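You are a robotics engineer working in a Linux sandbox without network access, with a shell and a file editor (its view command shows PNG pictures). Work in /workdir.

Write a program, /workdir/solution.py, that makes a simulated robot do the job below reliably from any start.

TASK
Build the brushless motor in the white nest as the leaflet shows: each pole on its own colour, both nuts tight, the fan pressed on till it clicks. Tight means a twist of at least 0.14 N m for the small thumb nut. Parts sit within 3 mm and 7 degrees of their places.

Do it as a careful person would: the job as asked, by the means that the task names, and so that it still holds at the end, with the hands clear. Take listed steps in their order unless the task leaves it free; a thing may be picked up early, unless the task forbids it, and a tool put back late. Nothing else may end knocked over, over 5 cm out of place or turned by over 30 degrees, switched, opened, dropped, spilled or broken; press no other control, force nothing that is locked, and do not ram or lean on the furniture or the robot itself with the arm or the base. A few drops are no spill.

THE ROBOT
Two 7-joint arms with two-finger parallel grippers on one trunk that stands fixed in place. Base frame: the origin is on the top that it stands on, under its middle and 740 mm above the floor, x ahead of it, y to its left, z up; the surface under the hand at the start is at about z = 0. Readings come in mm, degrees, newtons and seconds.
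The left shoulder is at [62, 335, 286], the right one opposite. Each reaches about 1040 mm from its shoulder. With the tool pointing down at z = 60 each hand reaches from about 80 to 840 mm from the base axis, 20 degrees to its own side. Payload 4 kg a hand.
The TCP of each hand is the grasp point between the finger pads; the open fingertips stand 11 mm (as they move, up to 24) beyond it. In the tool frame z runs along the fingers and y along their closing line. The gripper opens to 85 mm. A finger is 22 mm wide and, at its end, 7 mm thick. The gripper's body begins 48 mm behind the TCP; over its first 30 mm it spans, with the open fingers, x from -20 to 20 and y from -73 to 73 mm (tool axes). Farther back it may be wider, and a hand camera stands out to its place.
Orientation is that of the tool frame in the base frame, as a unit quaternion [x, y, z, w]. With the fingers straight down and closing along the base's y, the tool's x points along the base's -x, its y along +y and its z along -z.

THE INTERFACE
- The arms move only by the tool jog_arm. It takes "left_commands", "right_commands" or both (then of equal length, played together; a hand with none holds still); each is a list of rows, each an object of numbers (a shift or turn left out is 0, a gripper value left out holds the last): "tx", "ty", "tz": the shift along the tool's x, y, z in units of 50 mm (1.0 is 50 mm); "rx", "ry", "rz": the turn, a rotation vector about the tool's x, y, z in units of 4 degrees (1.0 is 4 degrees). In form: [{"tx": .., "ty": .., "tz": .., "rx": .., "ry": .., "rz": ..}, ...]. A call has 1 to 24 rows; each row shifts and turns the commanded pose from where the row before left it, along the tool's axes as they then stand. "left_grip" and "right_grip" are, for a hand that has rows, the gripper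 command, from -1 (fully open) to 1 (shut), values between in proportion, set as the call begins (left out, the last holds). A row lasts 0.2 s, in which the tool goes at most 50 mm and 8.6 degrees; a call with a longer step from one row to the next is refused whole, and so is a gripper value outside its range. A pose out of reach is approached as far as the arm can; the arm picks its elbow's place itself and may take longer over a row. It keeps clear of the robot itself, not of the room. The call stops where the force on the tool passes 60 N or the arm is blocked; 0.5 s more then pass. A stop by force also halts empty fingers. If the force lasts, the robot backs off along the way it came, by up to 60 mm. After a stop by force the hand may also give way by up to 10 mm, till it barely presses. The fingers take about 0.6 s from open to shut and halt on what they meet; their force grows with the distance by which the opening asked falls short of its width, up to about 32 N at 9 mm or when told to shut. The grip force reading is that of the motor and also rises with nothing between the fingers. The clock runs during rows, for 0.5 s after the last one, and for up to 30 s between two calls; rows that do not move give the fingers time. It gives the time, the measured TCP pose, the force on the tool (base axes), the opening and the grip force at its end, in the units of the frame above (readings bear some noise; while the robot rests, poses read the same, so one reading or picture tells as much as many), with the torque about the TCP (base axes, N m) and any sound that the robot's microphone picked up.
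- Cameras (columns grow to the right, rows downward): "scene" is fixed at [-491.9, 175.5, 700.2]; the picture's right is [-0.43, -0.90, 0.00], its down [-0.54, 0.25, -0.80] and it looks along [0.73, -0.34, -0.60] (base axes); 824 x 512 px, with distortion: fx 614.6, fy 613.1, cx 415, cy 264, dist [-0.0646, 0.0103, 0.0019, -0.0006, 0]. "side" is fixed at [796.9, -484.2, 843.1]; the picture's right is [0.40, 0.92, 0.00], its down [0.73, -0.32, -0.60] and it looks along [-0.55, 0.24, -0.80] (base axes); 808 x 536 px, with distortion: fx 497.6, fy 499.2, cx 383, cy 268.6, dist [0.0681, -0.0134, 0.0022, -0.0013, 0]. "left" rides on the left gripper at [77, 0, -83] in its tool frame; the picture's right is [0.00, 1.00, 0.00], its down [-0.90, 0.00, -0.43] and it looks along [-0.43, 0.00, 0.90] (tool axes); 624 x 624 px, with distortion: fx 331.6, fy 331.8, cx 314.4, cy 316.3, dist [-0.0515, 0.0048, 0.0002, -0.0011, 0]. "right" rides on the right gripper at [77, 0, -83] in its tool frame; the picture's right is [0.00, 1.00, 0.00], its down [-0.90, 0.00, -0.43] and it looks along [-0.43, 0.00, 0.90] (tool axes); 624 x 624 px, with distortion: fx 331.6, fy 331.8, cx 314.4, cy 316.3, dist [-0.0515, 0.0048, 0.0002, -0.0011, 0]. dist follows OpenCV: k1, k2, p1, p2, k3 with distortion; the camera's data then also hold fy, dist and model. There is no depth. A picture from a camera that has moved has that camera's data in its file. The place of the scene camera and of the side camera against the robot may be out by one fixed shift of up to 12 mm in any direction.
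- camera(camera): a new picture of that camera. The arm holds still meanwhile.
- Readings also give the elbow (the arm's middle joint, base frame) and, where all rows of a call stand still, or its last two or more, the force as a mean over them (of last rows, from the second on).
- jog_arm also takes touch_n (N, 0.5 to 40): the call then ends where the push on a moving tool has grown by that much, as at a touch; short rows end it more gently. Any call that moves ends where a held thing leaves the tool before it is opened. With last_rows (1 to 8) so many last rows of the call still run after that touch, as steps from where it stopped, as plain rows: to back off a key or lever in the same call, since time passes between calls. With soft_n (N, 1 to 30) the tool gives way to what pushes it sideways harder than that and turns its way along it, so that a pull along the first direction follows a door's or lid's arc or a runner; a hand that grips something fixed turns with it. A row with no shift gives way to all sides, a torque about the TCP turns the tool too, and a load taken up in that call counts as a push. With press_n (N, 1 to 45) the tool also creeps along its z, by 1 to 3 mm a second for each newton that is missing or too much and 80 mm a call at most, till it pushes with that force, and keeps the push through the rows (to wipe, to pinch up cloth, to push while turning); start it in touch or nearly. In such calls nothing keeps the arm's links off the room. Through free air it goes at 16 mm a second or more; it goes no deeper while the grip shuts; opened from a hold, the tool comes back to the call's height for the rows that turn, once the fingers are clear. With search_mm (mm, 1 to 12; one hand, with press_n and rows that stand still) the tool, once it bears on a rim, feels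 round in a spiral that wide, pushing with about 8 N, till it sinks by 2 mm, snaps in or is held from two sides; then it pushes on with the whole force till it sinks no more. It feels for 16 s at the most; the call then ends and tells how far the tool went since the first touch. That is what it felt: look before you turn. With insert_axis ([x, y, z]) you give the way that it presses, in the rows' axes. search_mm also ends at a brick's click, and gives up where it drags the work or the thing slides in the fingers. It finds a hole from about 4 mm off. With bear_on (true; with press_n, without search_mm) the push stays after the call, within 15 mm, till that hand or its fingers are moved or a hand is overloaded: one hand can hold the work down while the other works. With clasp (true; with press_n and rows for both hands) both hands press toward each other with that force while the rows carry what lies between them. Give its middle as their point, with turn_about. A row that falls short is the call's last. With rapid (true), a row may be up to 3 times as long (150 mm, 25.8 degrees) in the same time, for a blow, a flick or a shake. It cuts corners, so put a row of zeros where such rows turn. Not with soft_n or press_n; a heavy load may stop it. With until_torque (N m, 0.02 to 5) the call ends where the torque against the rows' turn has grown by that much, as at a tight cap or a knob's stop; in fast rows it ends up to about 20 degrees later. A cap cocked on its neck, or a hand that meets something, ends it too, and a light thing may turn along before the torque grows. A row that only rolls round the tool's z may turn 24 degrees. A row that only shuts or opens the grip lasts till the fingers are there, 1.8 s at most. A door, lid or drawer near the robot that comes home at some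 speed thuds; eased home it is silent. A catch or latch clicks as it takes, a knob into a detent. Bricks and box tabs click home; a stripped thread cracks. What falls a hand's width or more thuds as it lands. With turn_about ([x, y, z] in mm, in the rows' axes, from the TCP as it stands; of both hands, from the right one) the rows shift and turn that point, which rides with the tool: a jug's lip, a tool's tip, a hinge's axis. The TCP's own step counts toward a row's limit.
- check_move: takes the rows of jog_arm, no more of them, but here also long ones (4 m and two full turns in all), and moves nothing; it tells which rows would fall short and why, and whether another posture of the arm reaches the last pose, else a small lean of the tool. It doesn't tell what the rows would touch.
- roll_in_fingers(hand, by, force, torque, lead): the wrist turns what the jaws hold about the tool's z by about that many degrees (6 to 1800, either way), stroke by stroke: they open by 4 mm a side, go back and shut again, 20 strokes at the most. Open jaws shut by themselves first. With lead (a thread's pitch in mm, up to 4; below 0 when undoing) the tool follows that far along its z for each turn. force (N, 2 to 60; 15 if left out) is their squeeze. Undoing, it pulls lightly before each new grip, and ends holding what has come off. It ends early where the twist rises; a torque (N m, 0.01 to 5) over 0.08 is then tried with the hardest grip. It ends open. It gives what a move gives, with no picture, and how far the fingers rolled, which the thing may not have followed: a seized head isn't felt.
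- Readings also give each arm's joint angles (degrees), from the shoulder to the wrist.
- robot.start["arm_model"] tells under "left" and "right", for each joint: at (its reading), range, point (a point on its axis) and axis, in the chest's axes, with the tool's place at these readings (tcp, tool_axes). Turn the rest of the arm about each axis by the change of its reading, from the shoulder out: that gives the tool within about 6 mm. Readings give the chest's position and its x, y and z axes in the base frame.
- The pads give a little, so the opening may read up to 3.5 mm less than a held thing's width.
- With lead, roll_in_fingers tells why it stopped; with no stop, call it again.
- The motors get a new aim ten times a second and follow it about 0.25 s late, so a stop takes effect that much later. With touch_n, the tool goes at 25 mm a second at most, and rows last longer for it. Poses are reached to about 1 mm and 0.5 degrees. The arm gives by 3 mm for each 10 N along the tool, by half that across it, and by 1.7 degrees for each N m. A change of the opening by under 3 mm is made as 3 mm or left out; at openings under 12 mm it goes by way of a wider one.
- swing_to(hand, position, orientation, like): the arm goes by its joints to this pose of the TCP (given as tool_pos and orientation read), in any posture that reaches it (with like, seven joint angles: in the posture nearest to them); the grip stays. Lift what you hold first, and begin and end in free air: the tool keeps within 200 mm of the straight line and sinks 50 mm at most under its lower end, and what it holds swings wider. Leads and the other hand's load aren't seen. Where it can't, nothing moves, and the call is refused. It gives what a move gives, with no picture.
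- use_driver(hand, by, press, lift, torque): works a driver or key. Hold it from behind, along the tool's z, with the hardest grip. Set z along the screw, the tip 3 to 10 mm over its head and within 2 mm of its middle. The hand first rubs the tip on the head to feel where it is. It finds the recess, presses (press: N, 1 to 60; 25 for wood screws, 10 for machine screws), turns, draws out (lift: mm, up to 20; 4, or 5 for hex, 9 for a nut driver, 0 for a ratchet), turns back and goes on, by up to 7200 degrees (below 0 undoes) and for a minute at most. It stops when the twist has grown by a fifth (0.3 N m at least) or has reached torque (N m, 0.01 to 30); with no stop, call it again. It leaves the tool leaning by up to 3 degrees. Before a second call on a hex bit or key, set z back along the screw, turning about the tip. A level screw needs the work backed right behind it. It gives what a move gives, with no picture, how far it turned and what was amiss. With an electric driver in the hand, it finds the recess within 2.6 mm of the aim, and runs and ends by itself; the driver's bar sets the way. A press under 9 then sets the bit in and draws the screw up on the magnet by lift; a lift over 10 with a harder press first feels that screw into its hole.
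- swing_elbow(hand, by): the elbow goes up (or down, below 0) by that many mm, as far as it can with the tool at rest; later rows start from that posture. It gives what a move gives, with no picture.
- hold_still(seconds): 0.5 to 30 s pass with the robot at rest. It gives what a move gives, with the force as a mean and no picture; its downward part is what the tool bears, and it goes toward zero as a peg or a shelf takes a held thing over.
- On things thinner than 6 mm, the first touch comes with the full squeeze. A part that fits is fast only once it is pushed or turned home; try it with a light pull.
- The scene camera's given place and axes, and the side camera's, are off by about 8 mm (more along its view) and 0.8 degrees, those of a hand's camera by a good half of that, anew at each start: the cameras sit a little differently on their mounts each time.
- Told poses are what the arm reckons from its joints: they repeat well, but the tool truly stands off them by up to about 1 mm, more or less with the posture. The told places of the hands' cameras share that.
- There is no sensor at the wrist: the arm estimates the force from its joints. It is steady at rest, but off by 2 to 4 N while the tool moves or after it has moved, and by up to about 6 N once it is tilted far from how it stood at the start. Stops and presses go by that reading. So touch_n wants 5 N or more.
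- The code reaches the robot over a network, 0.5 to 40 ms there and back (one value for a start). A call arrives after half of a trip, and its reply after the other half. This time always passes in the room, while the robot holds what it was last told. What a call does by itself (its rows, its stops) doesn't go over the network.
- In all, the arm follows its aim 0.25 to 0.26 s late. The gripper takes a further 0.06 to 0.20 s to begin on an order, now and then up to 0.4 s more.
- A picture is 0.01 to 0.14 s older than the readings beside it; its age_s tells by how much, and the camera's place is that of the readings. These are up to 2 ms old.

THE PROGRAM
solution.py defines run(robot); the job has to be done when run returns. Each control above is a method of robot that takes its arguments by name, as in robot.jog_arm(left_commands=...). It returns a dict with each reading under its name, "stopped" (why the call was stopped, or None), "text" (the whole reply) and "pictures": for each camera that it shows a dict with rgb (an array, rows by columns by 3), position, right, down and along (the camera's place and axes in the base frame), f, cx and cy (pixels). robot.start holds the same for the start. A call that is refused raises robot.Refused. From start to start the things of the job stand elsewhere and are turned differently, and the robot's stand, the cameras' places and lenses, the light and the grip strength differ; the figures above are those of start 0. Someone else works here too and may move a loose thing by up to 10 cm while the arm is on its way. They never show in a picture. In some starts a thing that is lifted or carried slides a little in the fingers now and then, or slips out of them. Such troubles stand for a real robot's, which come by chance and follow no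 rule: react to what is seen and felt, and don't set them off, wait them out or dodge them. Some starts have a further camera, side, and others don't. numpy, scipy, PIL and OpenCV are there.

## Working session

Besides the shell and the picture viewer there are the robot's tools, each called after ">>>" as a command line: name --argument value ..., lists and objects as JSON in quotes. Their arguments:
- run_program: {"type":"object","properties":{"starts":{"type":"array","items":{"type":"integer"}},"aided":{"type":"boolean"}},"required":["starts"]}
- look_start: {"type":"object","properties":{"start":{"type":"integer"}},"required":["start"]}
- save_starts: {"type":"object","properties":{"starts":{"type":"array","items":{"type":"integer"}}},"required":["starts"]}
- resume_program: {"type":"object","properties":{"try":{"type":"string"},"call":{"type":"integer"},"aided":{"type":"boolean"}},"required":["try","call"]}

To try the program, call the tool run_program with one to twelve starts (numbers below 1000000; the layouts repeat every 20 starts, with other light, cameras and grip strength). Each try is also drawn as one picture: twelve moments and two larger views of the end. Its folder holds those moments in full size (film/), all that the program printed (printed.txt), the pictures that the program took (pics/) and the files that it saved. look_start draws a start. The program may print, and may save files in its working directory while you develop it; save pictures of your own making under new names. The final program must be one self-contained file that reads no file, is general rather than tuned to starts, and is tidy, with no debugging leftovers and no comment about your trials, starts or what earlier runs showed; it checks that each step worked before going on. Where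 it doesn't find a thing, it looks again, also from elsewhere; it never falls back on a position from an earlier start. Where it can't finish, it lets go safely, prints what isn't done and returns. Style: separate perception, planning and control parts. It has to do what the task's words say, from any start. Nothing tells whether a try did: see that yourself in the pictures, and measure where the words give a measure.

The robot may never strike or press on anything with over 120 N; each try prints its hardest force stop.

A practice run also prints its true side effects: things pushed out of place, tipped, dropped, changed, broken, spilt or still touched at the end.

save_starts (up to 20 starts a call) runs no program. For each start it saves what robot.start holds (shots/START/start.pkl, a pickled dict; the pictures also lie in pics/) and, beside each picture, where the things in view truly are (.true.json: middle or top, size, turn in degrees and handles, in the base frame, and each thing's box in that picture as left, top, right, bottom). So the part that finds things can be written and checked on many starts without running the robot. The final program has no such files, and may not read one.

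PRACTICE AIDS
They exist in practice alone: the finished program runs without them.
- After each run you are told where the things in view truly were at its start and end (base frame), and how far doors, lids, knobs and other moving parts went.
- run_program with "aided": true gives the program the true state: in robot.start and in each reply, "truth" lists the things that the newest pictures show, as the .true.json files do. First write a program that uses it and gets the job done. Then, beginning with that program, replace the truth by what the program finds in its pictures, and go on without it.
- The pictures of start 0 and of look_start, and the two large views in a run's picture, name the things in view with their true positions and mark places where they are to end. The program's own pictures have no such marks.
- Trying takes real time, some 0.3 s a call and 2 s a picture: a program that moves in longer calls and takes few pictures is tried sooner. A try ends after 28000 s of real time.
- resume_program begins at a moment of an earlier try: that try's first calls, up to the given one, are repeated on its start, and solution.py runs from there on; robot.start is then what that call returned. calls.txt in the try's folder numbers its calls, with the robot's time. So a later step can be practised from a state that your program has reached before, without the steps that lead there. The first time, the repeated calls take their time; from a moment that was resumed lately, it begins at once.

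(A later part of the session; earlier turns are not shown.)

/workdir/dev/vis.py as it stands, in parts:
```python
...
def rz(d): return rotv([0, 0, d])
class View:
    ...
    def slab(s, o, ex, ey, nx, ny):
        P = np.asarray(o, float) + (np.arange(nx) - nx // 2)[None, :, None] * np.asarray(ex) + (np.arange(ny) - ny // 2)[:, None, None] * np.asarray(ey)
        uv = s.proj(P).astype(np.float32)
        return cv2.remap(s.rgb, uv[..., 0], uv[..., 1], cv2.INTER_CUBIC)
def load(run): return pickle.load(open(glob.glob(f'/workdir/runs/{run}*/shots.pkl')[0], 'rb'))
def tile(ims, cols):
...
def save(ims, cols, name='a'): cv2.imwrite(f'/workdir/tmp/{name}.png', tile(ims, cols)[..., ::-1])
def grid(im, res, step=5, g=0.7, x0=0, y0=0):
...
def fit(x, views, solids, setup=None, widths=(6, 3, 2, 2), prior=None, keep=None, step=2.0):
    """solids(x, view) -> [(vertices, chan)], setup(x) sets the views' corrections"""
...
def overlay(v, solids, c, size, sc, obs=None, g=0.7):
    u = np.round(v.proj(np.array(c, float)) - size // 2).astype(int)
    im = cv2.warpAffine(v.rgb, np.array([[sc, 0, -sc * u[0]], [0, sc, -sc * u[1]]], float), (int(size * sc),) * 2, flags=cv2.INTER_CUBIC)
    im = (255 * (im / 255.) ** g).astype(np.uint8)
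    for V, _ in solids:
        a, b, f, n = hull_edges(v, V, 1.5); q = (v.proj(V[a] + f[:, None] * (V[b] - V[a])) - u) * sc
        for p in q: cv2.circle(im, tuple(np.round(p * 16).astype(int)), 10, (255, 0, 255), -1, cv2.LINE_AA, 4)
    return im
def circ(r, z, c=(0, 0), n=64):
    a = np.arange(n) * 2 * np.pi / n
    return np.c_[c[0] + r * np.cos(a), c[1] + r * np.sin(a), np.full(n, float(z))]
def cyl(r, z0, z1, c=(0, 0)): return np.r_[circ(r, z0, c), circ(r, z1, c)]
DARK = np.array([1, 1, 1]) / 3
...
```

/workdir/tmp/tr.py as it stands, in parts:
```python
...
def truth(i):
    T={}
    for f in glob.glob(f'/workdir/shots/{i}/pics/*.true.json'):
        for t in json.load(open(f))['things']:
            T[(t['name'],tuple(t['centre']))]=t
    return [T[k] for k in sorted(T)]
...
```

View /workdir/tmp/a.png

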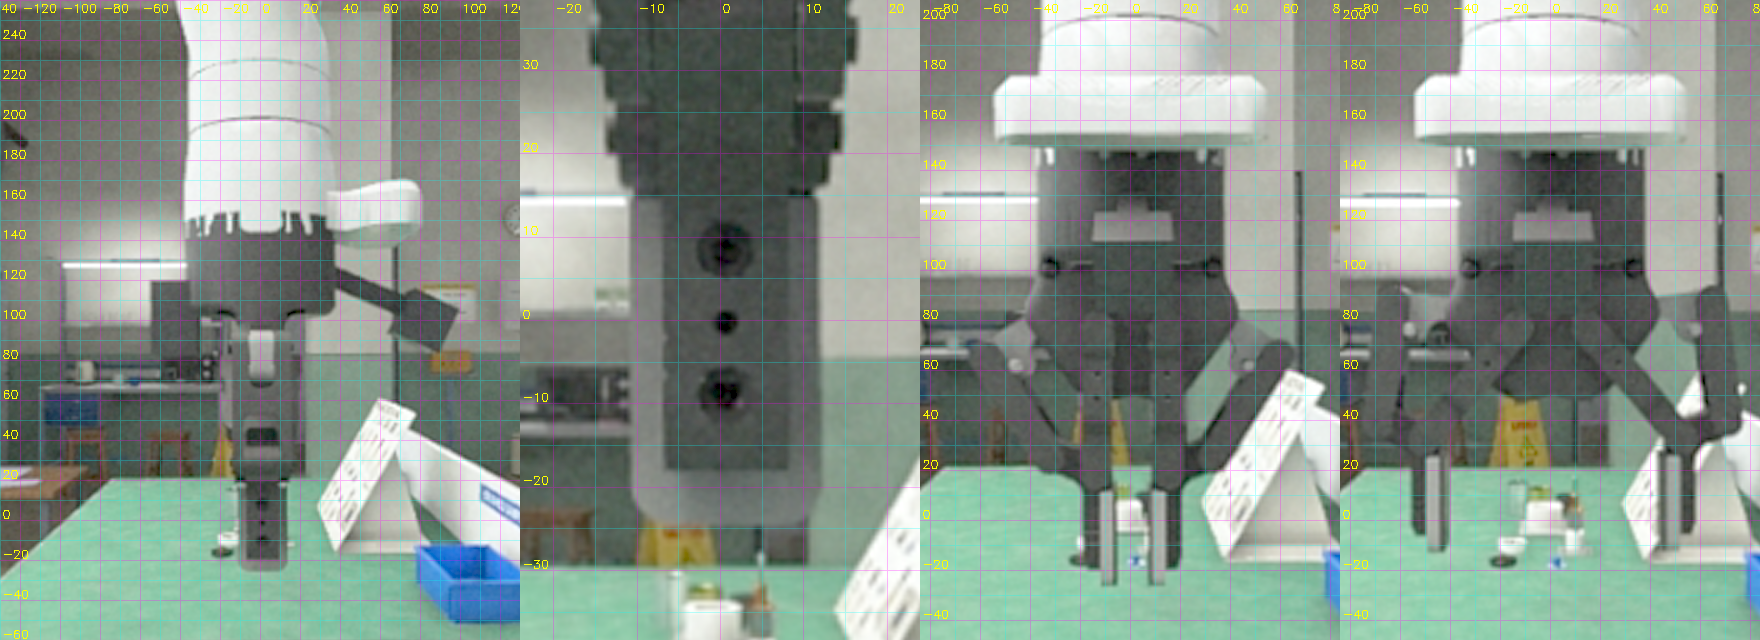

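```bash
cd /workdir/dev
cat > c3.py <<'E'
from vis import *
S=load('005'); C=pickle.load(open('/workdir/tmp/corr14.pkl','rb'))
V=[View(p,C[p['side']]) for p in S]
def sector(ri,ro,gap,z0,z1):
    # x radial outwards, axis of the motor at the origin
    t=np.tan(np.radians(30)); c=np.cos(np.radians(30))
    a=np.radians(30)-np.arcsin(gap/ro); an=np.linspace(-a,a,9)
    P=np.r_[np.c_[ro*np.cos(an),ro*np.sin(an)],[[ri,ri*t-gap/c],[ri,-ri*t+gap/c]]]
    return np.r_[np.c_[P,np.full(len(P),z0)],np.c_[P,np.full(len(P),z1)]]
def solids(x,v):
    return [((sector(x[3],x[4],x[5],x[6],x[7])-[18.5,0,0])@rz(x[2]).T+np.r_[x[:2],0],[0,0.5,-0.7])]
x,r,ob=fit([405,-128,-155,12.5,24.5,0.2,32.5,36],V[:5],solids,widths=(5,4,3,2,2,2),step=1,prior=[30,30,30,30,30,30,30,30])
print(x,np.median(np.abs(r)))
ims=[]
o=np.r_[x[:2],0]+rz(x[2])@[-18.5,0,0]; R=rz(x[2])
ims.append(grid(V[0].slab(o+R@[20,0,36],R@[0.06,0,0],R@[0,-0.06,0],440,500),0.06,2.5,x0=20))
ims.append(grid(V[3].slab(o+R@[x[3],0,18],R@[0,0.08,0],R@[0,0,-0.08],440,500),0.08,2.5,y0=18))
ims.append(grid(V[5].slab([247.7,-108,10],rz(5)@[0.08,0,0],rz(5)@[0,-0.08,0],500,500),0.08,2.5))
ims.append(grid(V[7].slab(np.array([247.7,-108,6])+rz(5)@[18,0,0],rz(5)@[0,0.07,0],[0,0,-0.07],440,500),0.07,2.5,y0=6))
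cv2.imwrite('/workdir/tmp/a.png',np.hstack(ims)[...,::-1])
E
python3 c3.py
```

```text
[ 405.71 -128.69 -154.31   12.99   24.78    0.36   31.79   36.14] 0.26019512968144953
```

View /workdir/tmp/a.png

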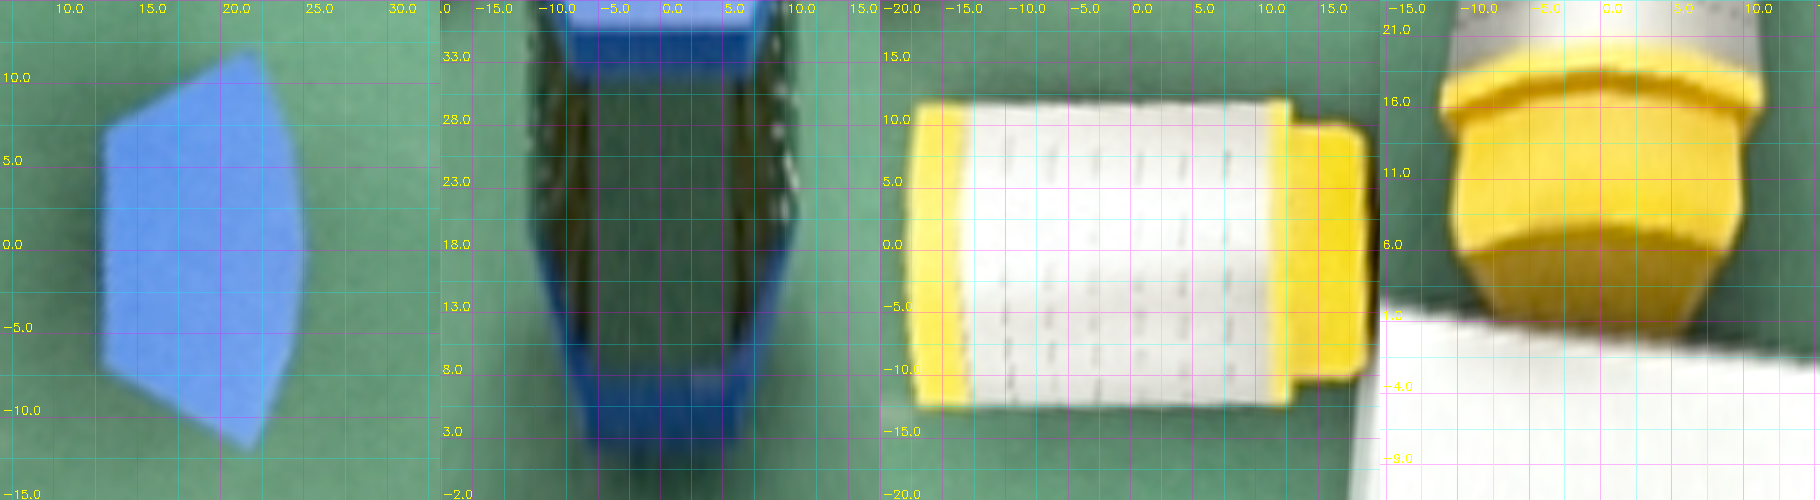

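```bash
cd /workdir/dev; cat >> vis.py <<'E'
def sector(ri,ro,gap,z0,z1):
    t=np.tan(np.radians(30)); c=np.cos(np.radians(30))
    a=np.radians(30)-np.arcsin(gap/ro); an=np.linspace(-a,a,9)
    P=np.r_[np.c_[ro*np.cos(an),ro*np.sin(an)],[[ri,ri*t-gap/c],[ri,-ri*t+gap/c]]]
    return np.r_[np.c_[P,np.full(len(P),z0)],np.c_[P,np.full(len(P),z1)]]
def diamond(z0,z1,R=28,r=7,d=36): return np.r_[cyl(R,z0,z1),cyl(r,z0,z1,(d,0)),cyl(r,z0,z1,(-d,0))]
E
cat > c4.py <<'E'
from vis import *
S=load('004'); C=pickle.load(open('/workdir/tmp/corr14.pkl','rb'))
V=[View(p,C[p['side']]) for p in S]
F=V[5:9]
def solids(x,v):
    L=[(circ(x[3],x[4]),None),(circ(x[5],x[6]),None),(circ(x[7],x[6]),None),(circ(x[10],x[11]),None),(cyl(x[8],9,x[9],(36,0)),None),(cyl(x[8],9,x[9],(-36,0)),None),(diamond(0,x[12]),None)]
    return [(P@rz(x[2]).T+np.r_[x[:2],0],c) for P,c in L]
x,r,ob=fit([375,300.7,-21,24.8,13,12.7,13,9,5,57,23.8,13,8],F,solids,widths=(3,2,2,1.5,1.5),step=1)
print(x,np.median(np.abs(r)))
o=np.r_[x[:2],0]; R=rz(x[2])
ims=[grid(F[0].slab(o+[0,0,x[4]],R@[0.08,0,0],R@[0,-0.08,0],700,760),0.08,2.5),grid(F[3].slab(o+R@[20,0,37],R@[0.11,0,0],[0,0,-0.11],500,760),0.11,2.5,x0=20,y0=37),
 grid(V[12].slab([395,175.6,56],[0,0.15,0],[0,0,-0.15],300,760),0.15,2.5,y0=56),grid(V[11].slab([395,175.6,56],[0,0.15,0],[0,0,-0.15],300,760),0.15,2.5,y0=56)]
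cv2.imwrite('/workdir/tmp/a.png',np.hstack(ims)[...,::-1])
print(V[12].p,V[11].p,F[3].p)
E
python3 c4.py
```

```text
[372.97 300.37 -20.81  23.74  14.47  12.7   12.85   9.21   4.58  57.86  23.74  14.47   8.12] 0.4267149478713206
[245.33 178.29 180.15] [314.89 177.91 238.25] [330.14 189.21 157.19]
```

View /workdir/tmp/a.png

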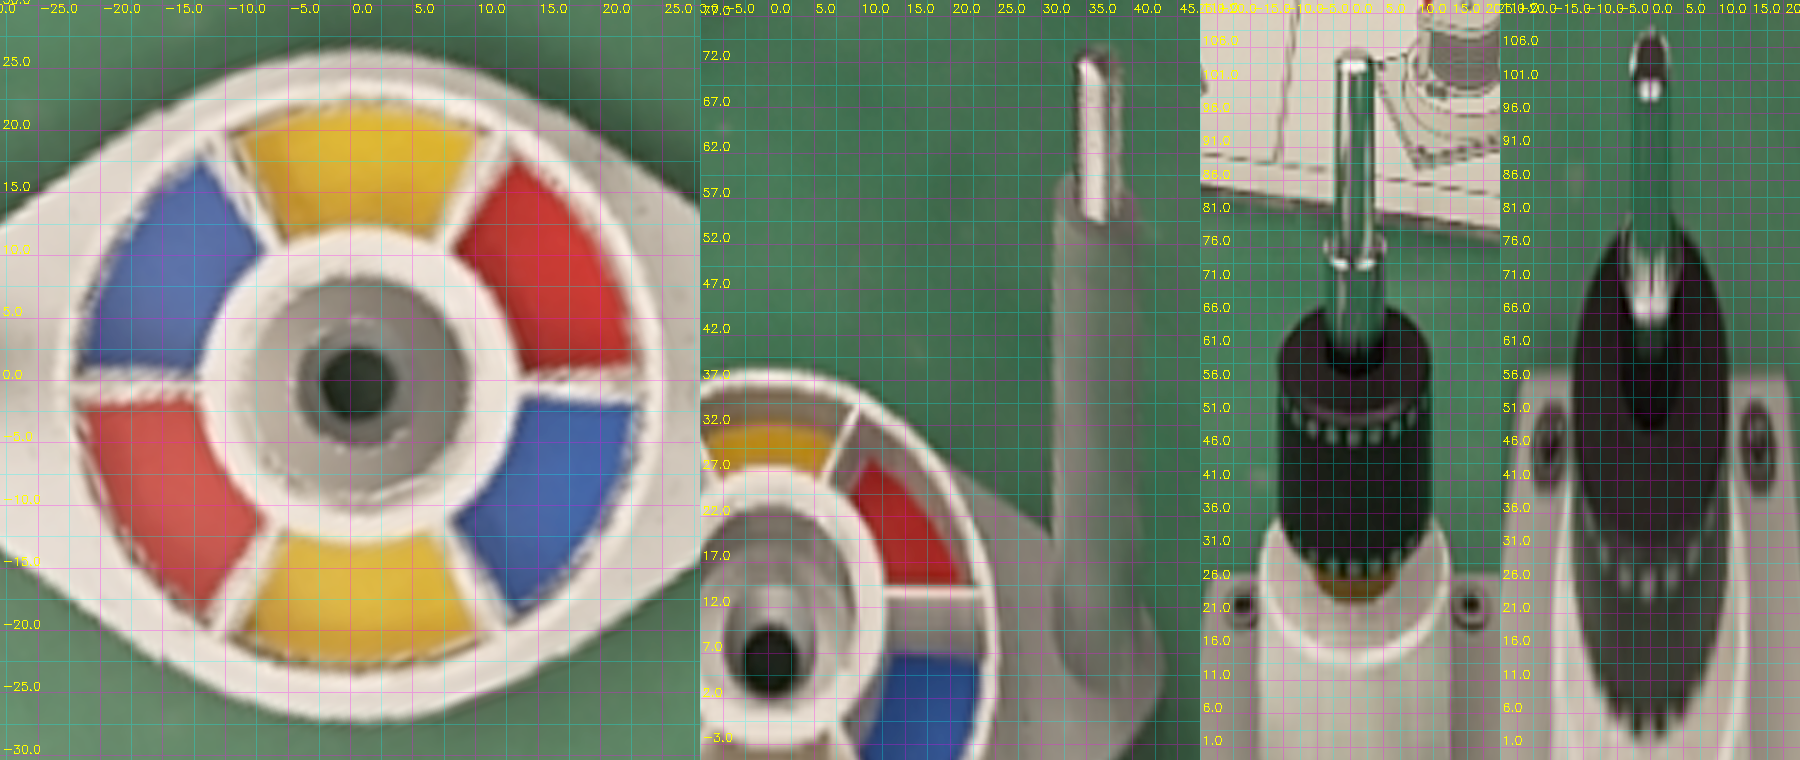

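```bash
cd /workdir/dev
cat > c5.py <<'E'
from vis import *
S=load('005'); C=pickle.load(open('/workdir/tmp/corr14.pkl','rb'))
V=[View(p,C[p['side']]) for p in S]
def run(name,views,x0,sol,**k):
    x,r,ob=fit(x0,views,sol,widths=(6,4,3,2,2,1.5),step=1,**k); print(name,x,np.median(np.abs(r))); return x
T=lambda x:np.r_[x[:2],0]
BR=[-0.7,0.7,0]
xr=run('ring',V[10:12],[191,94,24,12,7],lambda x,v:[(cyl(x[2],0,x[3])+T(x),BR),(circ(x[4],x[3])+T(x),DARK)])
xn=run('nut',V[8:10],[190,9,10,13,2.6],lambda x,v:[(circ(x[2],x[3])+T(x),[-1,0,0]),(circ(x[4],x[3])+T(x),DARK)])
xb=run('bear',V[14:16],[314,181.5,9.4,7,5.4,3.6],lambda x,v:[(circ(x[2],x[3])+T(x),DARK),(circ(x[4],x[3])+T(x),-DARK),(circ(x[5],x[3])+T(x),DARK)])
S4=load('004'); W=[View(p,C[p['side']]) for p in S4]
xh=run('housing',W[9:11],[364,456,28,48],lambda x,v:[(cyl(x[2],0,x[3])+T(x),DARK)])
xo=run('rotor',W[11:13],[394,174.5,11.5,34,58],lambda x,v:[(cyl(x[2],x[3],x[4])+T(x),DARK)])
ims=[overlay(V[11],[(cyl(xr[2],0,xr[3])+T(xr),0),(circ(xr[4],xr[3])+T(xr),0)],T(xr)+[0,0,6],140,3),
overlay(V[9],[(cyl(xn[2],0,xn[3])+T(xn),0),(circ(xn[4],xn[3])+T(xn),0)],T(xn)+[0,0,6],70,6),
overlay(V[15],[(cyl(11,0,7)+T(xb),0),(circ(xb[2],xb[3])+T(xb),0),(circ(xb[4],xb[3])+T(xb),0)],T(xb)+[0,0,4],70,6),
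overlay(V[17],[(circ(22,0)+[208,236.5,0],0),(circ(22,15)+[208,236.5,0],0),(circ(6,15)+[208,236.5,0],0)],[208,236,7],140,3)]
save(ims,4)
E
python3 c5.py
```

```text
ring [190.64  94.33  23.77  11.91   6.93] 0.17078029595303745
nut [190.08   9.31   9.6   13.27   2.67] 0.14346202111314152
bear [313.32 182.22   9.13   6.43   5.27   3.11] 0.2024315047700158
housing [364.91 455.54  28.4   46.02] 0.12196273150077704
rotor [393.93 176.15  11.36  38.83  60.29] 0.34707633099377755
```

View /workdir/tmp/a.png

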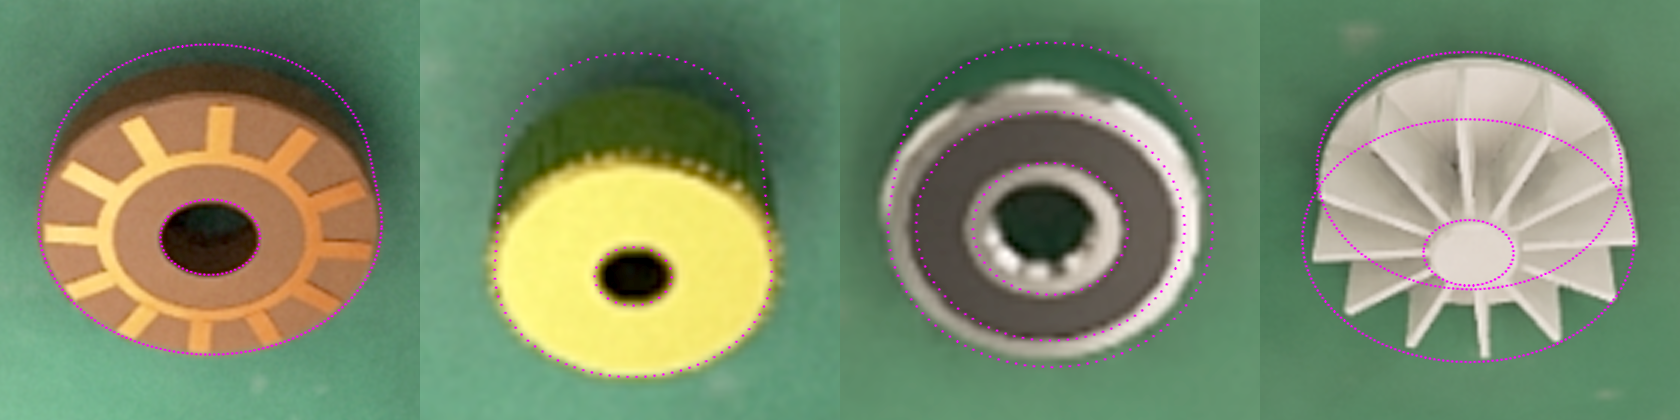

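```bash
mkdir -p /workdir/src; cd /workdir/src; cat > a_base.py <<'E'
"""Builds the brushless motor in the white nest, step by step as the leaflet shows.

The file has five parts: geometry, perception, planning, control and the job itself.
Lengths are in mm and angles in degrees; places are in the robot's base frame.
"""
import itertools

import cv2
import numpy as np
from scipy.spatial.transform import Rotation

# ======================================================================================
# Geometry: poses and simple shapes
# ======================================================================================

UP = np.array([0.0, 0.0, 1.0])


def vec(*values):
    return np.array(values, float)


def norm(v):
    return np.linalg.norm(v, axis=-1)


def wrap(angle, period=360.0):
    return (angle + period / 2) % period - period / 2


def bearing_of(v):
    return float(np.degrees(np.arctan2(v[1], v[0])))


def heading(angle):
    return vec(np.cos(np.radians(angle)), np.sin(np.radians(angle)), 0)


def rot(x=0.0, y=0.0, z=0.0):
    """The matrix of a rotation vector."""
    return cv2.Rodrigues(np.radians(vec(x, y, z)))[0]


def rotvec(matrix):
    return Rotation.from_matrix(matrix).as_rotvec(degrees=True)


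def squared_up(matrix):
    """The rotation nearest to a matrix of rounded numbers."""
    u, _, vt = np.linalg.svd(matrix)
    return u @ vt


class Pose:
    """A place and an orientation; `a @ b` chains poses, `a @ points` moves points."""

    def __init__(self, p=(0, 0, 0), R=None):
        self.p = np.array(p, float)
        self.R = np.eye(3) if R is None else R

    def __matmul__(self, other):
        if isinstance(other, Pose):
            return Pose(self @ other.p, self.R @ other.R)
        return np.asarray(other, float) @ self.R.T + self.p

    @property
    def inv(self):
        return Pose(-self.R.T @ self.p, self.R.T)

    @property
    def yaw(self):
        return bearing_of(self.R[:, 1]) - 90

    @property
    def tilt(self):
        return float(np.degrees(np.arccos(np.clip(self.R[2, 2], -1, 1))))

    def shifted(self, v):
        return Pose(self.p + v, self.R)

    def raised(self, dz):
        return self.shifted(dz * UP)

    def at_height(self, z):
        return self.raised(z - self.p[2])

    def turned(self, R, about):
        return Pose(about + R @ (self.p - about), R @ self.R)


def upright(p, yaw=0.0):
    return Pose(p, rot(z=yaw))


def pointing_down(p, yaw, pitch=0.0):
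    """A tool pose. The hand camera looks towards `yaw`; a positive pitch lifts the camera."""
    return Pose(p, rot(z=yaw) @ rot(y=pitch) @ np.diag([-1.0, 1.0, -1.0]))


def circle(r, z, x=0.0, n=48):
    a = np.arange(n) * 2 * np.pi / n
    return np.c_[x + r * np.cos(a), r * np.sin(a), np.full(n, float(z))]


def cylinder(r, z0, z1, x=0.0, n=48):
    return np.r_[circle(r, z0, x, n), circle(r, z1, x, n)]


def prism(outline, z0, z1):
    return np.array([(x, y, z) for z in (z0, z1) for x, y in outline], float)


def box(x0, x1, y0, y1, z0, z1):
    return prism(list(itertools.product((x0, x1), (y0, y1))), z0, z1)


E
cat > b_vision.py <<'E'
# ======================================================================================
# Perception: cameras and the fitting of outlines
# ======================================================================================

PAD_HALF_WIDTH, PAD_THICKNESS = 11.0, 7.0


def fingertip(opening):
    """How far the fingertips stand beyond the TCP at this opening."""
    return float(np.interp(opening, (0, 12, 21, 32, 43, 54, 64, 75, 85),
                           (23.8, 24.1, 24.0, 23.2, 22.0, 20.2, 17.9, 14.6, 10.8)))


def finger_solids(opening):
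    """Convex pieces that cover the gripper as its own camera sees it, in the tool frame."""
    tip, half = fingertip(opening), opening / 2
    solids = [box(-22, 22, -45, 45, -100, -46)]
    for side in (np.diag([1.0, 1, 1]), np.diag([1.0, -1, 1])):
        pad = np.r_[box(-11, 11, half, half + 7, tip - 39, tip - 3.5), box(-7, 7, half, half + 7, tip, tip)]
        bone = box(-8, 8, half + 6, half + 14, tip - 39, tip - 6)
        links = np.r_[box(-16, 16, half + 4, half + 33, tip - 58, tip - 39), box(-20, 20, 5, 76, -75, -60)]
        solids += [pad @ side, bone @ side, links @ side]
    return solids


class Mount:
    """How a hand camera sits on its tool: as told, and as it truly does."""

    def __init__(self, told):
        self.told = told
        self.true = told


class View:
    """A picture from a hand camera, with the tool pose and the opening it was taken at."""

    def __init__(self, picture, mount, opening):
        self.rgb = np.asarray(picture["rgb"])
        self.mount, self.opening = mount, opening
        self.tool = camera_pose(picture) @ mount.told.inv
        self.lens = np.array([[picture["f"], 0, picture["cx"]],
                              [0, picture.get("fy", picture["f"]), picture["cy"]], [0, 0, 1]], float)
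        self.dist = np.array(picture.get("dist", np.zeros(5)), float)
        self._clear = None

    @property
    def camera(self):
        return self.tool @ self.mount.true

    def project(self, points):
        """Pixels of points; what lies behind or far beside the camera lands outside the picture."""
        c = self.camera.inv @ points
        depth = np.maximum(c[..., 2], 1e-3)
        x, y = np.clip(c[..., 0] / depth, -1.8, 1.8), np.clip(c[..., 1] / depth, -1.8, 1.8)
        k1, k2, p1, p2, k3 = self.dist
        r2 = x * x + y * y
        gain = 1 + r2 * (k1 + r2 * (k2 + r2 * k3))
        x, y = (x * gain + 2 * p1 * x * y + p2 * (r2 + 2 * x * x),
                y * gain + p1 * (r2 + 2 * y * y) + 2 * p2 * x * y)
        return np.stack([self.lens[0, 0] * x + self.lens[0, 2], self.lens[1, 1] * y + self.lens[1, 2]], -1)

    def on_level(self, pixels, z):
        """Where the lines of sight through these pixels meet the level z."""
        flat = cv2.undistortPoints(np.asarray(pixels, float).reshape(-1, 1, 2), self.lens, self.dist)
        camera = self.camera
        rays = np.c_[flat.reshape(-1, 2), np.ones(len(flat))] @ camera.R.T
        return camera.p + rays * ((z - camera.p[2]) / np.minimum(rays[:, 2], -1e-3))[:, None]

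    def covered_by(self, solids, margin):
        """The mask of the pixels within `margin` of the given convex solids."""
        mask = np.zeros(self.rgb.shape[:2], np.uint8)
        for solid in solids:
            hull = cv2.convexHull(np.round(16 * self.project(solid)).astype(np.int32))
            cv2.fillConvexPoly(mask, hull, 1, shift=4)
        return cv2.dilate(mask, disc(margin)) > 0

    @property
    def clear(self):
        """The mask of the pixels that the gripper does not hide."""
        if self._clear is None or self._clear[0] is not self.mount.true:
            margin = 14 if self.mount.true is self.mount.told else 3
            mask = ~self.covered_by([self.tool @ s for s in finger_solids(self.opening)], margin)
            mask[:3], mask[-3:], mask[:, :3], mask[:, -3:] = False, False, False, False
            self._clear = (self.mount.true, mask)
        return self._clear[1]

    def colours(self, pixels, method=cv2.INTER_LINEAR):
        """The colours at a two-dimensional array of pixels."""
        pixels = pixels.astype(np.float32)
        return cv2.remap(self.rgb.astype(np.float32), pixels[..., 0], pixels[..., 1], method)


def camera_pose(picture):
    return Pose(picture["position"], squared_up(np.c_[picture["right"], picture["down"], picture["along"]]))


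def disc(radius):
    return cv2.getStructuringElement(cv2.MORPH_ELLIPSE, (2 * radius + 1, 2 * radius + 1))


def mask_at(mask, pixels):
    col = np.clip(np.round(pixels[..., 0]).astype(int), 0, mask.shape[1] - 1)
    row = np.clip(np.round(pixels[..., 1]).astype(int), 0, mask.shape[0] - 1)
    return mask[row, col]


def tone(*weights):
    """A measure of colour that is a weighted sum of red, green and blue."""
    return lambda rgb: rgb @ np.array(weights, np.float32)


LIGHT, DARK = tone(1 / 3, 1 / 3, 1 / 3), tone(-1 / 3, -1 / 3, -1 / 3)
PALE, NOT_GREEN, WARM = tone(0.7, -0.2, 0.3), tone(0.7, -1.2, 0.5), tone(0.8, -0.8, 0)
HUES = {"red": tone(0.7, -0.5, -0.2), "yellow": tone(0.5, 0.2, -0.7), "blue": tone(-0.3, -0.5, 0.8)}


def vivid(rgb):
    return rgb.max(-1) - rgb.min(-1)


def dull(rgb):
    return -vivid(rgb)


class Outline:
    """The outline of a convex solid, inside which `measure` is higher than around it.

    `where` picks the stretches to use, from their points and the eye in the part's frame;
    `behind` lists solids of the same part that may hide them.
    """

    def __init__(self, solid, measure, where=None, behind=()):
        self.solid, self.measure, self.where, self.behind = solid, measure, where, list(behind)

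    def samples(self, view, pose, step):
        """Points along the outline in the part's frame, and its outward normals in the picture."""
        pixels = view.project(pose @ self.solid)
        first = cv2.convexHull(pixels.astype(np.float32), returnPoints=False)[:, 0]
        second = np.roll(first, -1)
        sides = pixels[second] - pixels[first]
        lengths = np.maximum(norm(sides), 1e-6)
        ends = np.r_[0, np.cumsum(lengths)]
        along = np.arange(step / 2, ends[-1], step)
        k = np.searchsorted(ends, along, "right") - 1
        share = ((along - ends[k]) / lengths[k])[:, None]
        eye = pose.inv @ view.camera.p
        a, b = self.solid[first[k]], self.solid[second[k]]
        near, far = norm(a - eye)[:, None], norm(b - eye)[:, None]
        points = a + (b - a) * share * near / (share * near + (1 - share) * far)
        normals = np.c_[sides[k, 1], -sides[k, 0]] / lengths[k, None]
        if np.sum((pixels[first[k]] - pixels.mean(0)) * normals) < 0:
            normals = -normals
        keep = np.ones(len(points), bool) if self.where is None else self.where(points, eye)
        if self.behind and keep.any():
            hidden = view.covered_by([pose @ s for s in self.behind], 1)
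            keep &= ~mask_at(hidden, view.project(pose @ points))
        return points[keep], normals[keep]


def find_edges(view, pixels, normals, reach, measure):
    """How far along each normal the measure drops most steeply, and whether it clearly does."""
    steps = np.arange(-reach - 1.5, reach + 1.51, 0.5)
    profile = measure(view.colours(pixels[:, None] + steps[None, :, None] * normals[:, None], cv2.INTER_CUBIC))
    drop = profile[:, :-4] + profile[:, 1:-3] - profile[:, 3:-1] - profile[:, 4:]
    steps = steps[2:-2]
    rows = np.arange(len(drop))
    k = np.argmax(drop[:, 1:-1] * np.exp(-0.5 * (steps[1:-1] / reach) ** 2), 1) + 1
    for _ in range(2):
        k = np.clip(k + (drop[rows, k + 1] > drop[rows, k]) - (drop[rows, k - 1] > drop[rows, k]), 1, len(steps) - 2)
    before, peak, after = drop[rows, k - 1], drop[rows, k], drop[rows, k + 1]
    offsets = steps[k] + 0.25 * (before - after) / np.minimum(before - 2 * peak + after, -1e-3)
    return offsets, (peak > 14) & (peak >= before) & (peak >= after)


def match_outlines(model, pose, view, reach, hiders, step):
    """Model points with their normals, the edges found for them, and how many were sought."""
    usable = view.clear & ~view.covered_by(hiders, 2) if len(hiders) else view.clear
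    found, sought = [(np.zeros((0, 3)), np.zeros((0, 2)), np.zeros((0, 2)))], 0
    for outline in model:
        points, normals = outline.samples(view, pose, step)
        pixels = view.project(pose @ points)
        keep = mask_at(usable, pixels)
        if keep.any():
            points, normals, pixels = points[keep], normals[keep], pixels[keep]
            offsets, good = find_edges(view, pixels, normals, reach, outline.measure)
            found.append((points[good], normals[good], (pixels + offsets[:, None] * normals)[good]))
            sought += len(points)
    return *(np.concatenate(column) for column in zip(*found)), sought


class Fit:
    """A fitted pose, the share of the model's outlines seen there, and their length in pixels."""

    def __init__(self, pose, score, length):
        self.pose, self.score, self.length = pose, score, length


ON_LEVEL = (10, 10, 0, 0, 0, 20)
FREE = (10, 10, 10, 20, 20, 20)


def fit_pose(model, pose, views, freedom=ON_LEVEL, reaches=(6, 4, 2.5, 2), pivot=(0, 0, 0),
             axes=None, hiders=(), mount_freedom=(0,) * 6, step=1.5):
    """Moves a model till its outlines lie on the edges in the views.

    `freedom` tells how far the pose may be off along and about `axes` (the base's if left
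    out), turning about `pivot` in the part's frame; `mount_freedom` does so for the camera.
    """
    axes = np.eye(3) if axes is None else axes
    spread = vec(*freedom, *mount_freedom)
    free = spread > 0
    prior = np.diag(1 / spread[free] ** 2)
    moved, score, length = np.zeros(12), 0.0, 0.0
    for reach in reaches:
        centre = pose @ pivot
        slopes, errors, sought = [], [], 0
        for view in views:
            points, normals, edges, count = match_outlines(model, pose, view, reach, hiders, step)
            points = pose @ points
            pixels = view.project(points)
            g = np.stack([np.sum((view.project(points + 0.01 * e) - pixels) * normals, 1) / 0.01
                          for e in np.eye(3)], 1)
            slopes.append(np.c_[g @ axes, np.radians(np.cross(points - centre, g)) @ axes, -g @ view.tool.R,
                                -np.radians(np.cross(points - view.camera.p, g)) @ view.tool.R])
            errors.append(np.sum((pixels - edges) * normals, 1))
            sought += count
        slope, error = np.concatenate(slopes)[:, free], np.concatenate(errors)
        if len(error) < 8:
            return Fit(pose, 0.0, sought * step)
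        change = np.zeros(free.sum())
        for scale in np.maximum(reach * vec(1, 0.6, 0.4, 0.3, 0.2, 0.2), 0.5):
            weight = (1 + ((error + slope @ change) / scale) ** 2) ** -1.5
            change = -np.linalg.solve(slope.T @ (weight[:, None] * slope) + prior,
                                      slope.T @ (weight * error) + prior @ moved[free])
        score, length = float(np.sum(np.abs(error + slope @ change) < 0.9) / sought), sought * step
        delta = np.zeros(12)
        delta[free] = change
        moved += delta
        pose = pose.turned(rot(*(axes @ delta[3:6])), centre).shifted(axes @ delta[:3])
        if free[6:].any():
            mount = views[0].mount
            mount.true = Pose(mount.true.p + delta[6:9], rot(*delta[9:]) @ mount.true.R)
    return Fit(pose, score, length)


E
cat > c_models.py <<'E'
# ======================================================================================
# Perception: what the parts look like. Each has its origin in the middle of its foot.
# ======================================================================================

NEST_TOP = 32.0
STUD_X = 36.0
POLE_RADIUS = 19.0          # from the motor's axis to the middle of a pole


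def nest_model():
    outlines = []
    normal = heading(54.3)[:2]
    along = vec(normal[1], -normal[0])
    section = ((0, 0), (5.9, 0), (5.9, 6), (2, 6), (0, 4.1))
    for mirror in itertools.product((1, -1), repeat=2):
        block = [(*((vec(28.5, 14.6) + out * normal + end * along) * mirror), NEST_TOP + z)
                 for out, z in section for end in (-7.95, 7.95)]
        outlines.append(Outline(np.array(block), DARK))
    return outlines


def diamond(z0, z1):
    return np.r_[cylinder(28, z0, z1), cylinder(7, z0, z1, STUD_X), cylinder(7, z0, z1, -STUD_X)]


def flange_posts():
    return [solid for x in (STUD_X, -STUD_X) for solid in (cylinder(5, 8, 57, x, 12), cylinder(3, 57, 73, x, 12))]


def front_flange_model():
    floor, rim = 8.2, 14.0

    def in_pocket(points, _):
        return np.abs(wrap(np.degrees(np.arctan2(points[:, 1], points[:, 0])), 60)) > 9

    def wall(sign):
        return lambda points, eye: in_pocket(points, eye) & (sign * np.sum(points * (eye - points) * (1, 1, 0), 1) > 0)

    def mid_rib(points, _):
        return np.abs(norm(points[:, :2]) - 18) < 3.2

    posts = flange_posts()
    outlines = [Outline(cylinder(12.8, floor, rim - 1), dull, in_pocket, posts),
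                Outline(circle(23.4, floor), vivid, wall(-1), posts),
                Outline(circle(23.7, rim), vivid, wall(1), posts)]
    for angle in range(0, 360, 60):
        rib = np.r_[box(12, 24, -1.0, 1.0, floor, rim - 1), box(12, 24, -0.4, 0.4, rim, rim)]
        outlines.append(Outline(rib @ rot(z=angle).T, dull, mid_rib, posts))
    return outlines


def wedge(inner, outer, gap, z0, z1):
    end = np.radians(30) - np.arcsin(gap / outer)
    half = inner * np.tan(np.radians(30)) - gap / np.cos(np.radians(30))
    arc = [(outer * np.cos(a), outer * np.sin(a)) for a in np.linspace(-end, end, 9)]
    return prism(arc + [(inner, half), (inner, -half)], z0, z1) - (POLE_RADIUS, 0, 0)


POLE_CAP = wedge(13, 24.8, 0.35, 32, 36)
POLE_BODY = wedge(13, 24.8, 0.35, 6, 36)
POLE_COLLAR = wedge(13, 24.8, 0.35, 6, 7.6)
POLE_FOOT = wedge(13.5, 23.3, 1.4, 0, 6)


def pole_model(colour):
    return [Outline(POLE_CAP, HUES[colour])]


E
cat > d_plan.py <<'E'
# ======================================================================================
# Planning: the arms' kinematics
# ======================================================================================

class Kinematics:
    """One arm's joints, from the model that the robot tells at the start."""

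    def __init__(self, start, side):
        model = start["arm_model"][side]
        chest = Pose(start["chest position"], squared_up(np.array(start["chest axes"]).T))
        self.sign = 1 if side == "left" else -1
        self.at, self.limits = np.array(model["at"]), np.array(model["range"])
        self.points = chest @ model["point"]
        self.axes = np.array(model["axis"]) @ chest.R.T
        self.axes /= norm(self.axes)[:, None]
        self.tool = chest @ Pose(model["tcp"], squared_up(np.array(model["tool_axes"]).T))
        self.shoulder = vec(*self.points[0, :2], self.points[1, 2])

    def forward(self, joints):
        """The tool pose, and a point on each joint's axis with that axis."""
        link, points, axes = Pose(), [], []
        for point, axis, turn in zip(self.points, self.axes, joints - self.at):
            points.append(link @ point)
            axes.append(link.R @ axis)
            link = link @ Pose().turned(rot(*(axis * turn)), point)
        return link @ self.tool, np.array(points), np.array(axes)

    def posture(self, tool, swivel=0.0):
        """Joint angles with the elbow on top, or None where the pose is out of reach."""
        azimuth = bearing_of(tool.p - self.shoulder)
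        joints = vec(-self.sign * azimuth, 30, swivel, 100, 0, 50, self.sign * (180 + azimuth - tool.yaw))
        for _ in range(40):
            now, points, axes = self.forward(joints)
            error = np.r_[tool.p - now.p, 300 * np.radians(rotvec(tool.R @ now.R.T))]
            if norm(error) < 0.3:
                return wrap(joints)
            slope = np.r_[np.cross(axes, now.p - points).T, 300 * axes.T]
            slope[:, 2] = 0
            change = np.degrees(slope.T @ np.linalg.solve(slope @ slope.T + 25 * np.eye(6), error))
            joints = joints + change * min(1, 25 / np.abs(change).max())
        return None


E
cat > e_control.py <<'E'
# ======================================================================================
# Control: one hand's moves
# ======================================================================================

class Hand:
    """Moves one arm and its gripper, and keeps its latest readings."""

    def __init__(self, robot, side, start):
        self.robot, self.side = robot, side
        self.arm = Kinematics(start, side)
        self.mount = Mount(Pose(vec(77, 0, -83), self.arm.tool.R.T @ camera_pose(start["pictures"][side]).R))
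        self.read(start)
        self.aim = self.pose

    def read(self, reply):
        self.pose = Pose(reply[self.side + "_tool_pos"],
                         Rotation.from_quat(reply[self.side + "_orientation"]).as_matrix())
        self.force = np.array(reply[self.side + "_wrist_force"], float)
        self.opening = float(reply[self.side + "_gripper_width"])
        self.joints = np.array(reply[self.side + "_joint angles"], float)
        return reply

    def look(self):
        view = View(self.robot.camera(camera=self.side)["pictures"][self.side], self.mount, self.opening)
        self.pose = view.tool
        return view

    def swing(self, goal, joints):
        reply = self.read(self.robot.swing_to(hand=self.side, position=goal.p.tolist(), like=joints.tolist(),
                                              orientation=Rotation.from_matrix(goal.R).as_quat().tolist()))
        self.aim = goal
        return reply

    def jog(self, rows, **options):
        if "grip" in options:
            options[self.side + "_grip"] = options.pop("grip")
        return self.read(self.robot.jog_arm(**{self.side + "_commands": rows}, **options))

    def move(self, goal, step=30.0, **options):
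        """Goes straight to a pose; tells whether it got there without a stop."""
        start = self.aim
        turn = rotvec(start.R.T @ goal.R)
        count = int(max(1, np.ceil(norm(goal.p - start.p) / step), np.ceil(norm(turn) / 6)))
        rows = []
        for k in range(count):
            shift = (goal.p - start.p) @ start.R @ rot(*(turn * k / count)) / count
            rows.append(dict(zip(("tx", "ty", "tz", "rx", "ry", "rz"), np.r_[shift / 50, turn / count / 4].tolist())))
        for first in range(0, count, 24):
            self.last = self.jog(rows[first:first + 24], **options)
            if self.last["stopped"]:
                way = goal.p - start.p
                share = np.clip((self.pose.p - start.p) @ way / max(way @ way, 1e-9), 0, 1)
                self.aim = Pose(start.p + share * way, start.R @ rot(*(share * turn)))
                return False
        self.aim = goal
        return True

    def set_opening(self, opening):
        self.last = self.jog([{}], grip=float(np.clip(1 - opening / 42.5, -1, 1)))


E
cat > ../dev/build.py <<'E'
import glob, sys
src = ''.join(open(f).read() for f in sorted(glob.glob('/workdir/src/*.py')))
open('/workdir/dev/core.py', 'w').write(src.rstrip() + '\n')
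if len(sys.argv) > 1 and sys.argv[1] == 'final':
    open('/workdir/solution.py', 'w').write(src.rstrip() + '\n')
E
cat > ../dev/dbg.py <<'E'
from core import *
import pickle, glob, os
np.set_printoptions(precision=2, suppress=True, linewidth=200)
def log(*a):
    with open('log.txt', 'a') as f: print(*a, file=f)
def fmt(P): return f"{P.p} yaw {wrap(P.yaw):.1f} tilt {min(P.tilt,180-P.tilt):.2f}"
def draw(v, items, centre=None, size=160, sc=3, g=0.75, label=''):
    """items: [(model, pose)]"""
    c = items[0][1] @ [0, 0, 10] if centre is None else np.array(centre, float)
    u = np.round(v.project(c) - size // 2).astype(int)
    im = cv2.warpAffine(v.rgb, np.array([[sc, 0, -sc * u[0]], [0, sc, -sc * u[1]]], float), (int(size * sc),) * 2, flags=cv2.INTER_CUBIC)
    im = (255 * (im / 255.) ** g).astype(np.uint8)
    for model, pose in items:
        for o in model:
            P, n = o.samples(v, pose, 2.0); px = v.project(pose @ P); ok = mask_at(v.clear, px)
            for p in (px[ok] - u) * sc: cv2.circle(im, tuple(np.round(p * 16).astype(int)), 12, (255, 0, 255), -1, cv2.LINE_AA, 4)
    im = np.ascontiguousarray(im[::-1, ::-1])
    cv2.putText(im, label, (3, 14), 0, 0.5, (255, 255, 0), 1)
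    return im
def tile(ims, cols):
    h = max(i.shape[0] for i in ims); w = max(i.shape[1] for i in ims)
    ims = [cv2.copyMakeBorder(i, 0, h - i.shape[0], 0, w - i.shape[1], 0) for i in ims]
    while len(ims) % cols: ims.append(np.zeros_like(ims[0]))
    return np.vstack([np.hstack(ims[i:i + cols]) for i in range(0, len(ims), cols)])
def save(ims, cols, name='/workdir/tmp/a.png'): cv2.imwrite(name, tile(list(ims), min(cols, len(ims)))[..., ::-1])
def rundir(run): return sorted(glob.glob(f'/workdir/runs/{run}*'))[0]
class Counter:
    """wraps the robot: counts calls"""
    def __init__(s, robot, n=0): s.r, s.n, s.start, s.Refused, s.truth = robot, n, robot.start, robot.Refused, robot.start.get('truth')
    def __getattr__(s, name):
        f = getattr(s.r, name)
        def call(**k):
            s.n += 1
            r = f(**k)
            if r.get('truth'): s.truth = r['truth']
            return r
        return call
    def tr(s, name): return [(t['centre'], t['yaw'], t['tilt']) for t in s.truth if name in t['name']]
E
cd ..; python3 dev/build.py; cat > solution.py <<'E'
import sys
sys.path.insert(0, '/workdir/dev')
from dbg import *
def run(robot):
    robot = Counter(robot)
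    H = {s: Hand(robot, s, robot.start) for s in ('left', 'right')}
    ims = []; shots = []
    def sw(h, P): h.swing(P, h.arm.posture(P))
    def mv(h, P, tag='', **k):
        ok = h.move(P, **k); log(robot.n, tag, 'ok' if ok else h.last['stopped'][:60], 'aim', P.p, 'err', h.pose.p - P.p, 'F', h.force, 'w', h.opening, 't', h.last['time_s']); return ok
    sw(H['right'], pointing_down([200, -600, 300], 120))
    nests = {}
    for s in ('left',):
        h = H[s]; c = vec(300, 50, 0)
        sw(h, pointing_down(c + [0, 0, 250], 180))
        V = []
        for d, z, yaw in ((0, 130, 90), (0, 90, 180), (50, 150, 180), (-50, 150, 180), (0, 130, 250)):
            sw(h, pointing_down(c + [0, d, z], yaw)); V.append(h.look())
        f = fit_pose(nest_model(), upright(c, 90), V, reaches=(14, 10, 7, 5, 3, 2, 2), mount_freedom=(4, 4, 4, .5, .5, .5))
        log(s, fmt(f.pose), f.score, h.mount.true.p - h.mount.told.p, rotvec(h.mount.true.R @ h.mount.told.R.T)); nests[s] = f.pose
    h = H['left']; nest = nests['left']
    # fine positioning
    P = pointing_down([375, 300, 150], 159); sw(h, P); log('swing err', h.pose.p - P.p)
    for d in ([0,0,0], [.3, 0, 0], [.3, 0, 0], [.3, 0, 0], [0, .3, 0], [0, .3, 0], [-.5, -.5, 0], [0, 0, -5], [0, 0, -5], [0, 0, 5]):
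        P = P.shifted(vec(*d)); mv(h, P, f'{d}')
    P = pointing_down(vec(375, 300, 110) + 77 * heading(159), 159); mv(h, P); v = h.look(); shots.append(v)
    f = fit_pose(front_flange_model(), upright([375, 300, 0], -21), [v]); log('flange', fmt(f.pose), f.score); ims.append(draw(v, [(front_flange_model(), f.pose)]))
    G = pointing_down(f.pose.p + [0, 0, fingertip(56) + 1.2], f.pose.yaw + 180)
    mv(h, G.at_height(110)); h.set_opening(70); mv(h, G); mv(h, G)
    h.set_opening(0); log('grip', h.opening, h.pose.p - G.p, h.force)
    held = h.pose.inv @ f.pose
    mv(h, G.raised(30)); v = h.look(); shots.append(v)
    f = fit_pose(front_flange_model(), v.tool @ held, [v]); log('held', (v.tool.inv @ f.pose).p, held.p, f.score); ims.append(draw(v, [(front_flange_model(), f.pose)]))
    mv(h, G.at_height(150))
    T = pointing_down(nest.p + [0, 0, 150], nest.yaw); sw(h, T)
    T = upright(nest.p + [0, 0, NEST_TOP], nest.yaw + 180) @ held.inv
    T = pointing_down(T.p, T.yaw)
    mv(h, T.raised(12)); v = h.look(); shots.append(v)
    f = fit_pose(front_flange_model(), v.tool @ held, [v]); log('held', (v.tool.inv @ f.pose).p, held.p, f.score); ims.append(draw(v, [(front_flange_model(), f.pose), (nest_model(), nest)]))
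    mv(h, T.raised(-4), 'seat', step=1.5, touch_n=8); log(h.pose.p - T.p)
    h.set_opening(70); mv(h, T.raised(90)); mv(h, T.raised(90).shifted(77 * heading(T.yaw)))
    v = h.look(); shots.append(v)
    f = fit_pose(front_flange_model(), upright(nest.p + [0, 0, NEST_TOP], nest.yaw + 180), [v]); log('seated', fmt(f.pose), f.score, robot.tr('front')); ims.append(draw(v, [(front_flange_model(), f.pose), (nest_model(), nest)]))
    save(ims, 4, 'dbg.png'); log('calls', robot.n)
    pickle.dump(dict(shots=shots, mount={s: H[s].mount for s in H}, nests=nests, flange=f.pose), open('state.pkl', 'wb'))
E
```

```text
(no output)
```

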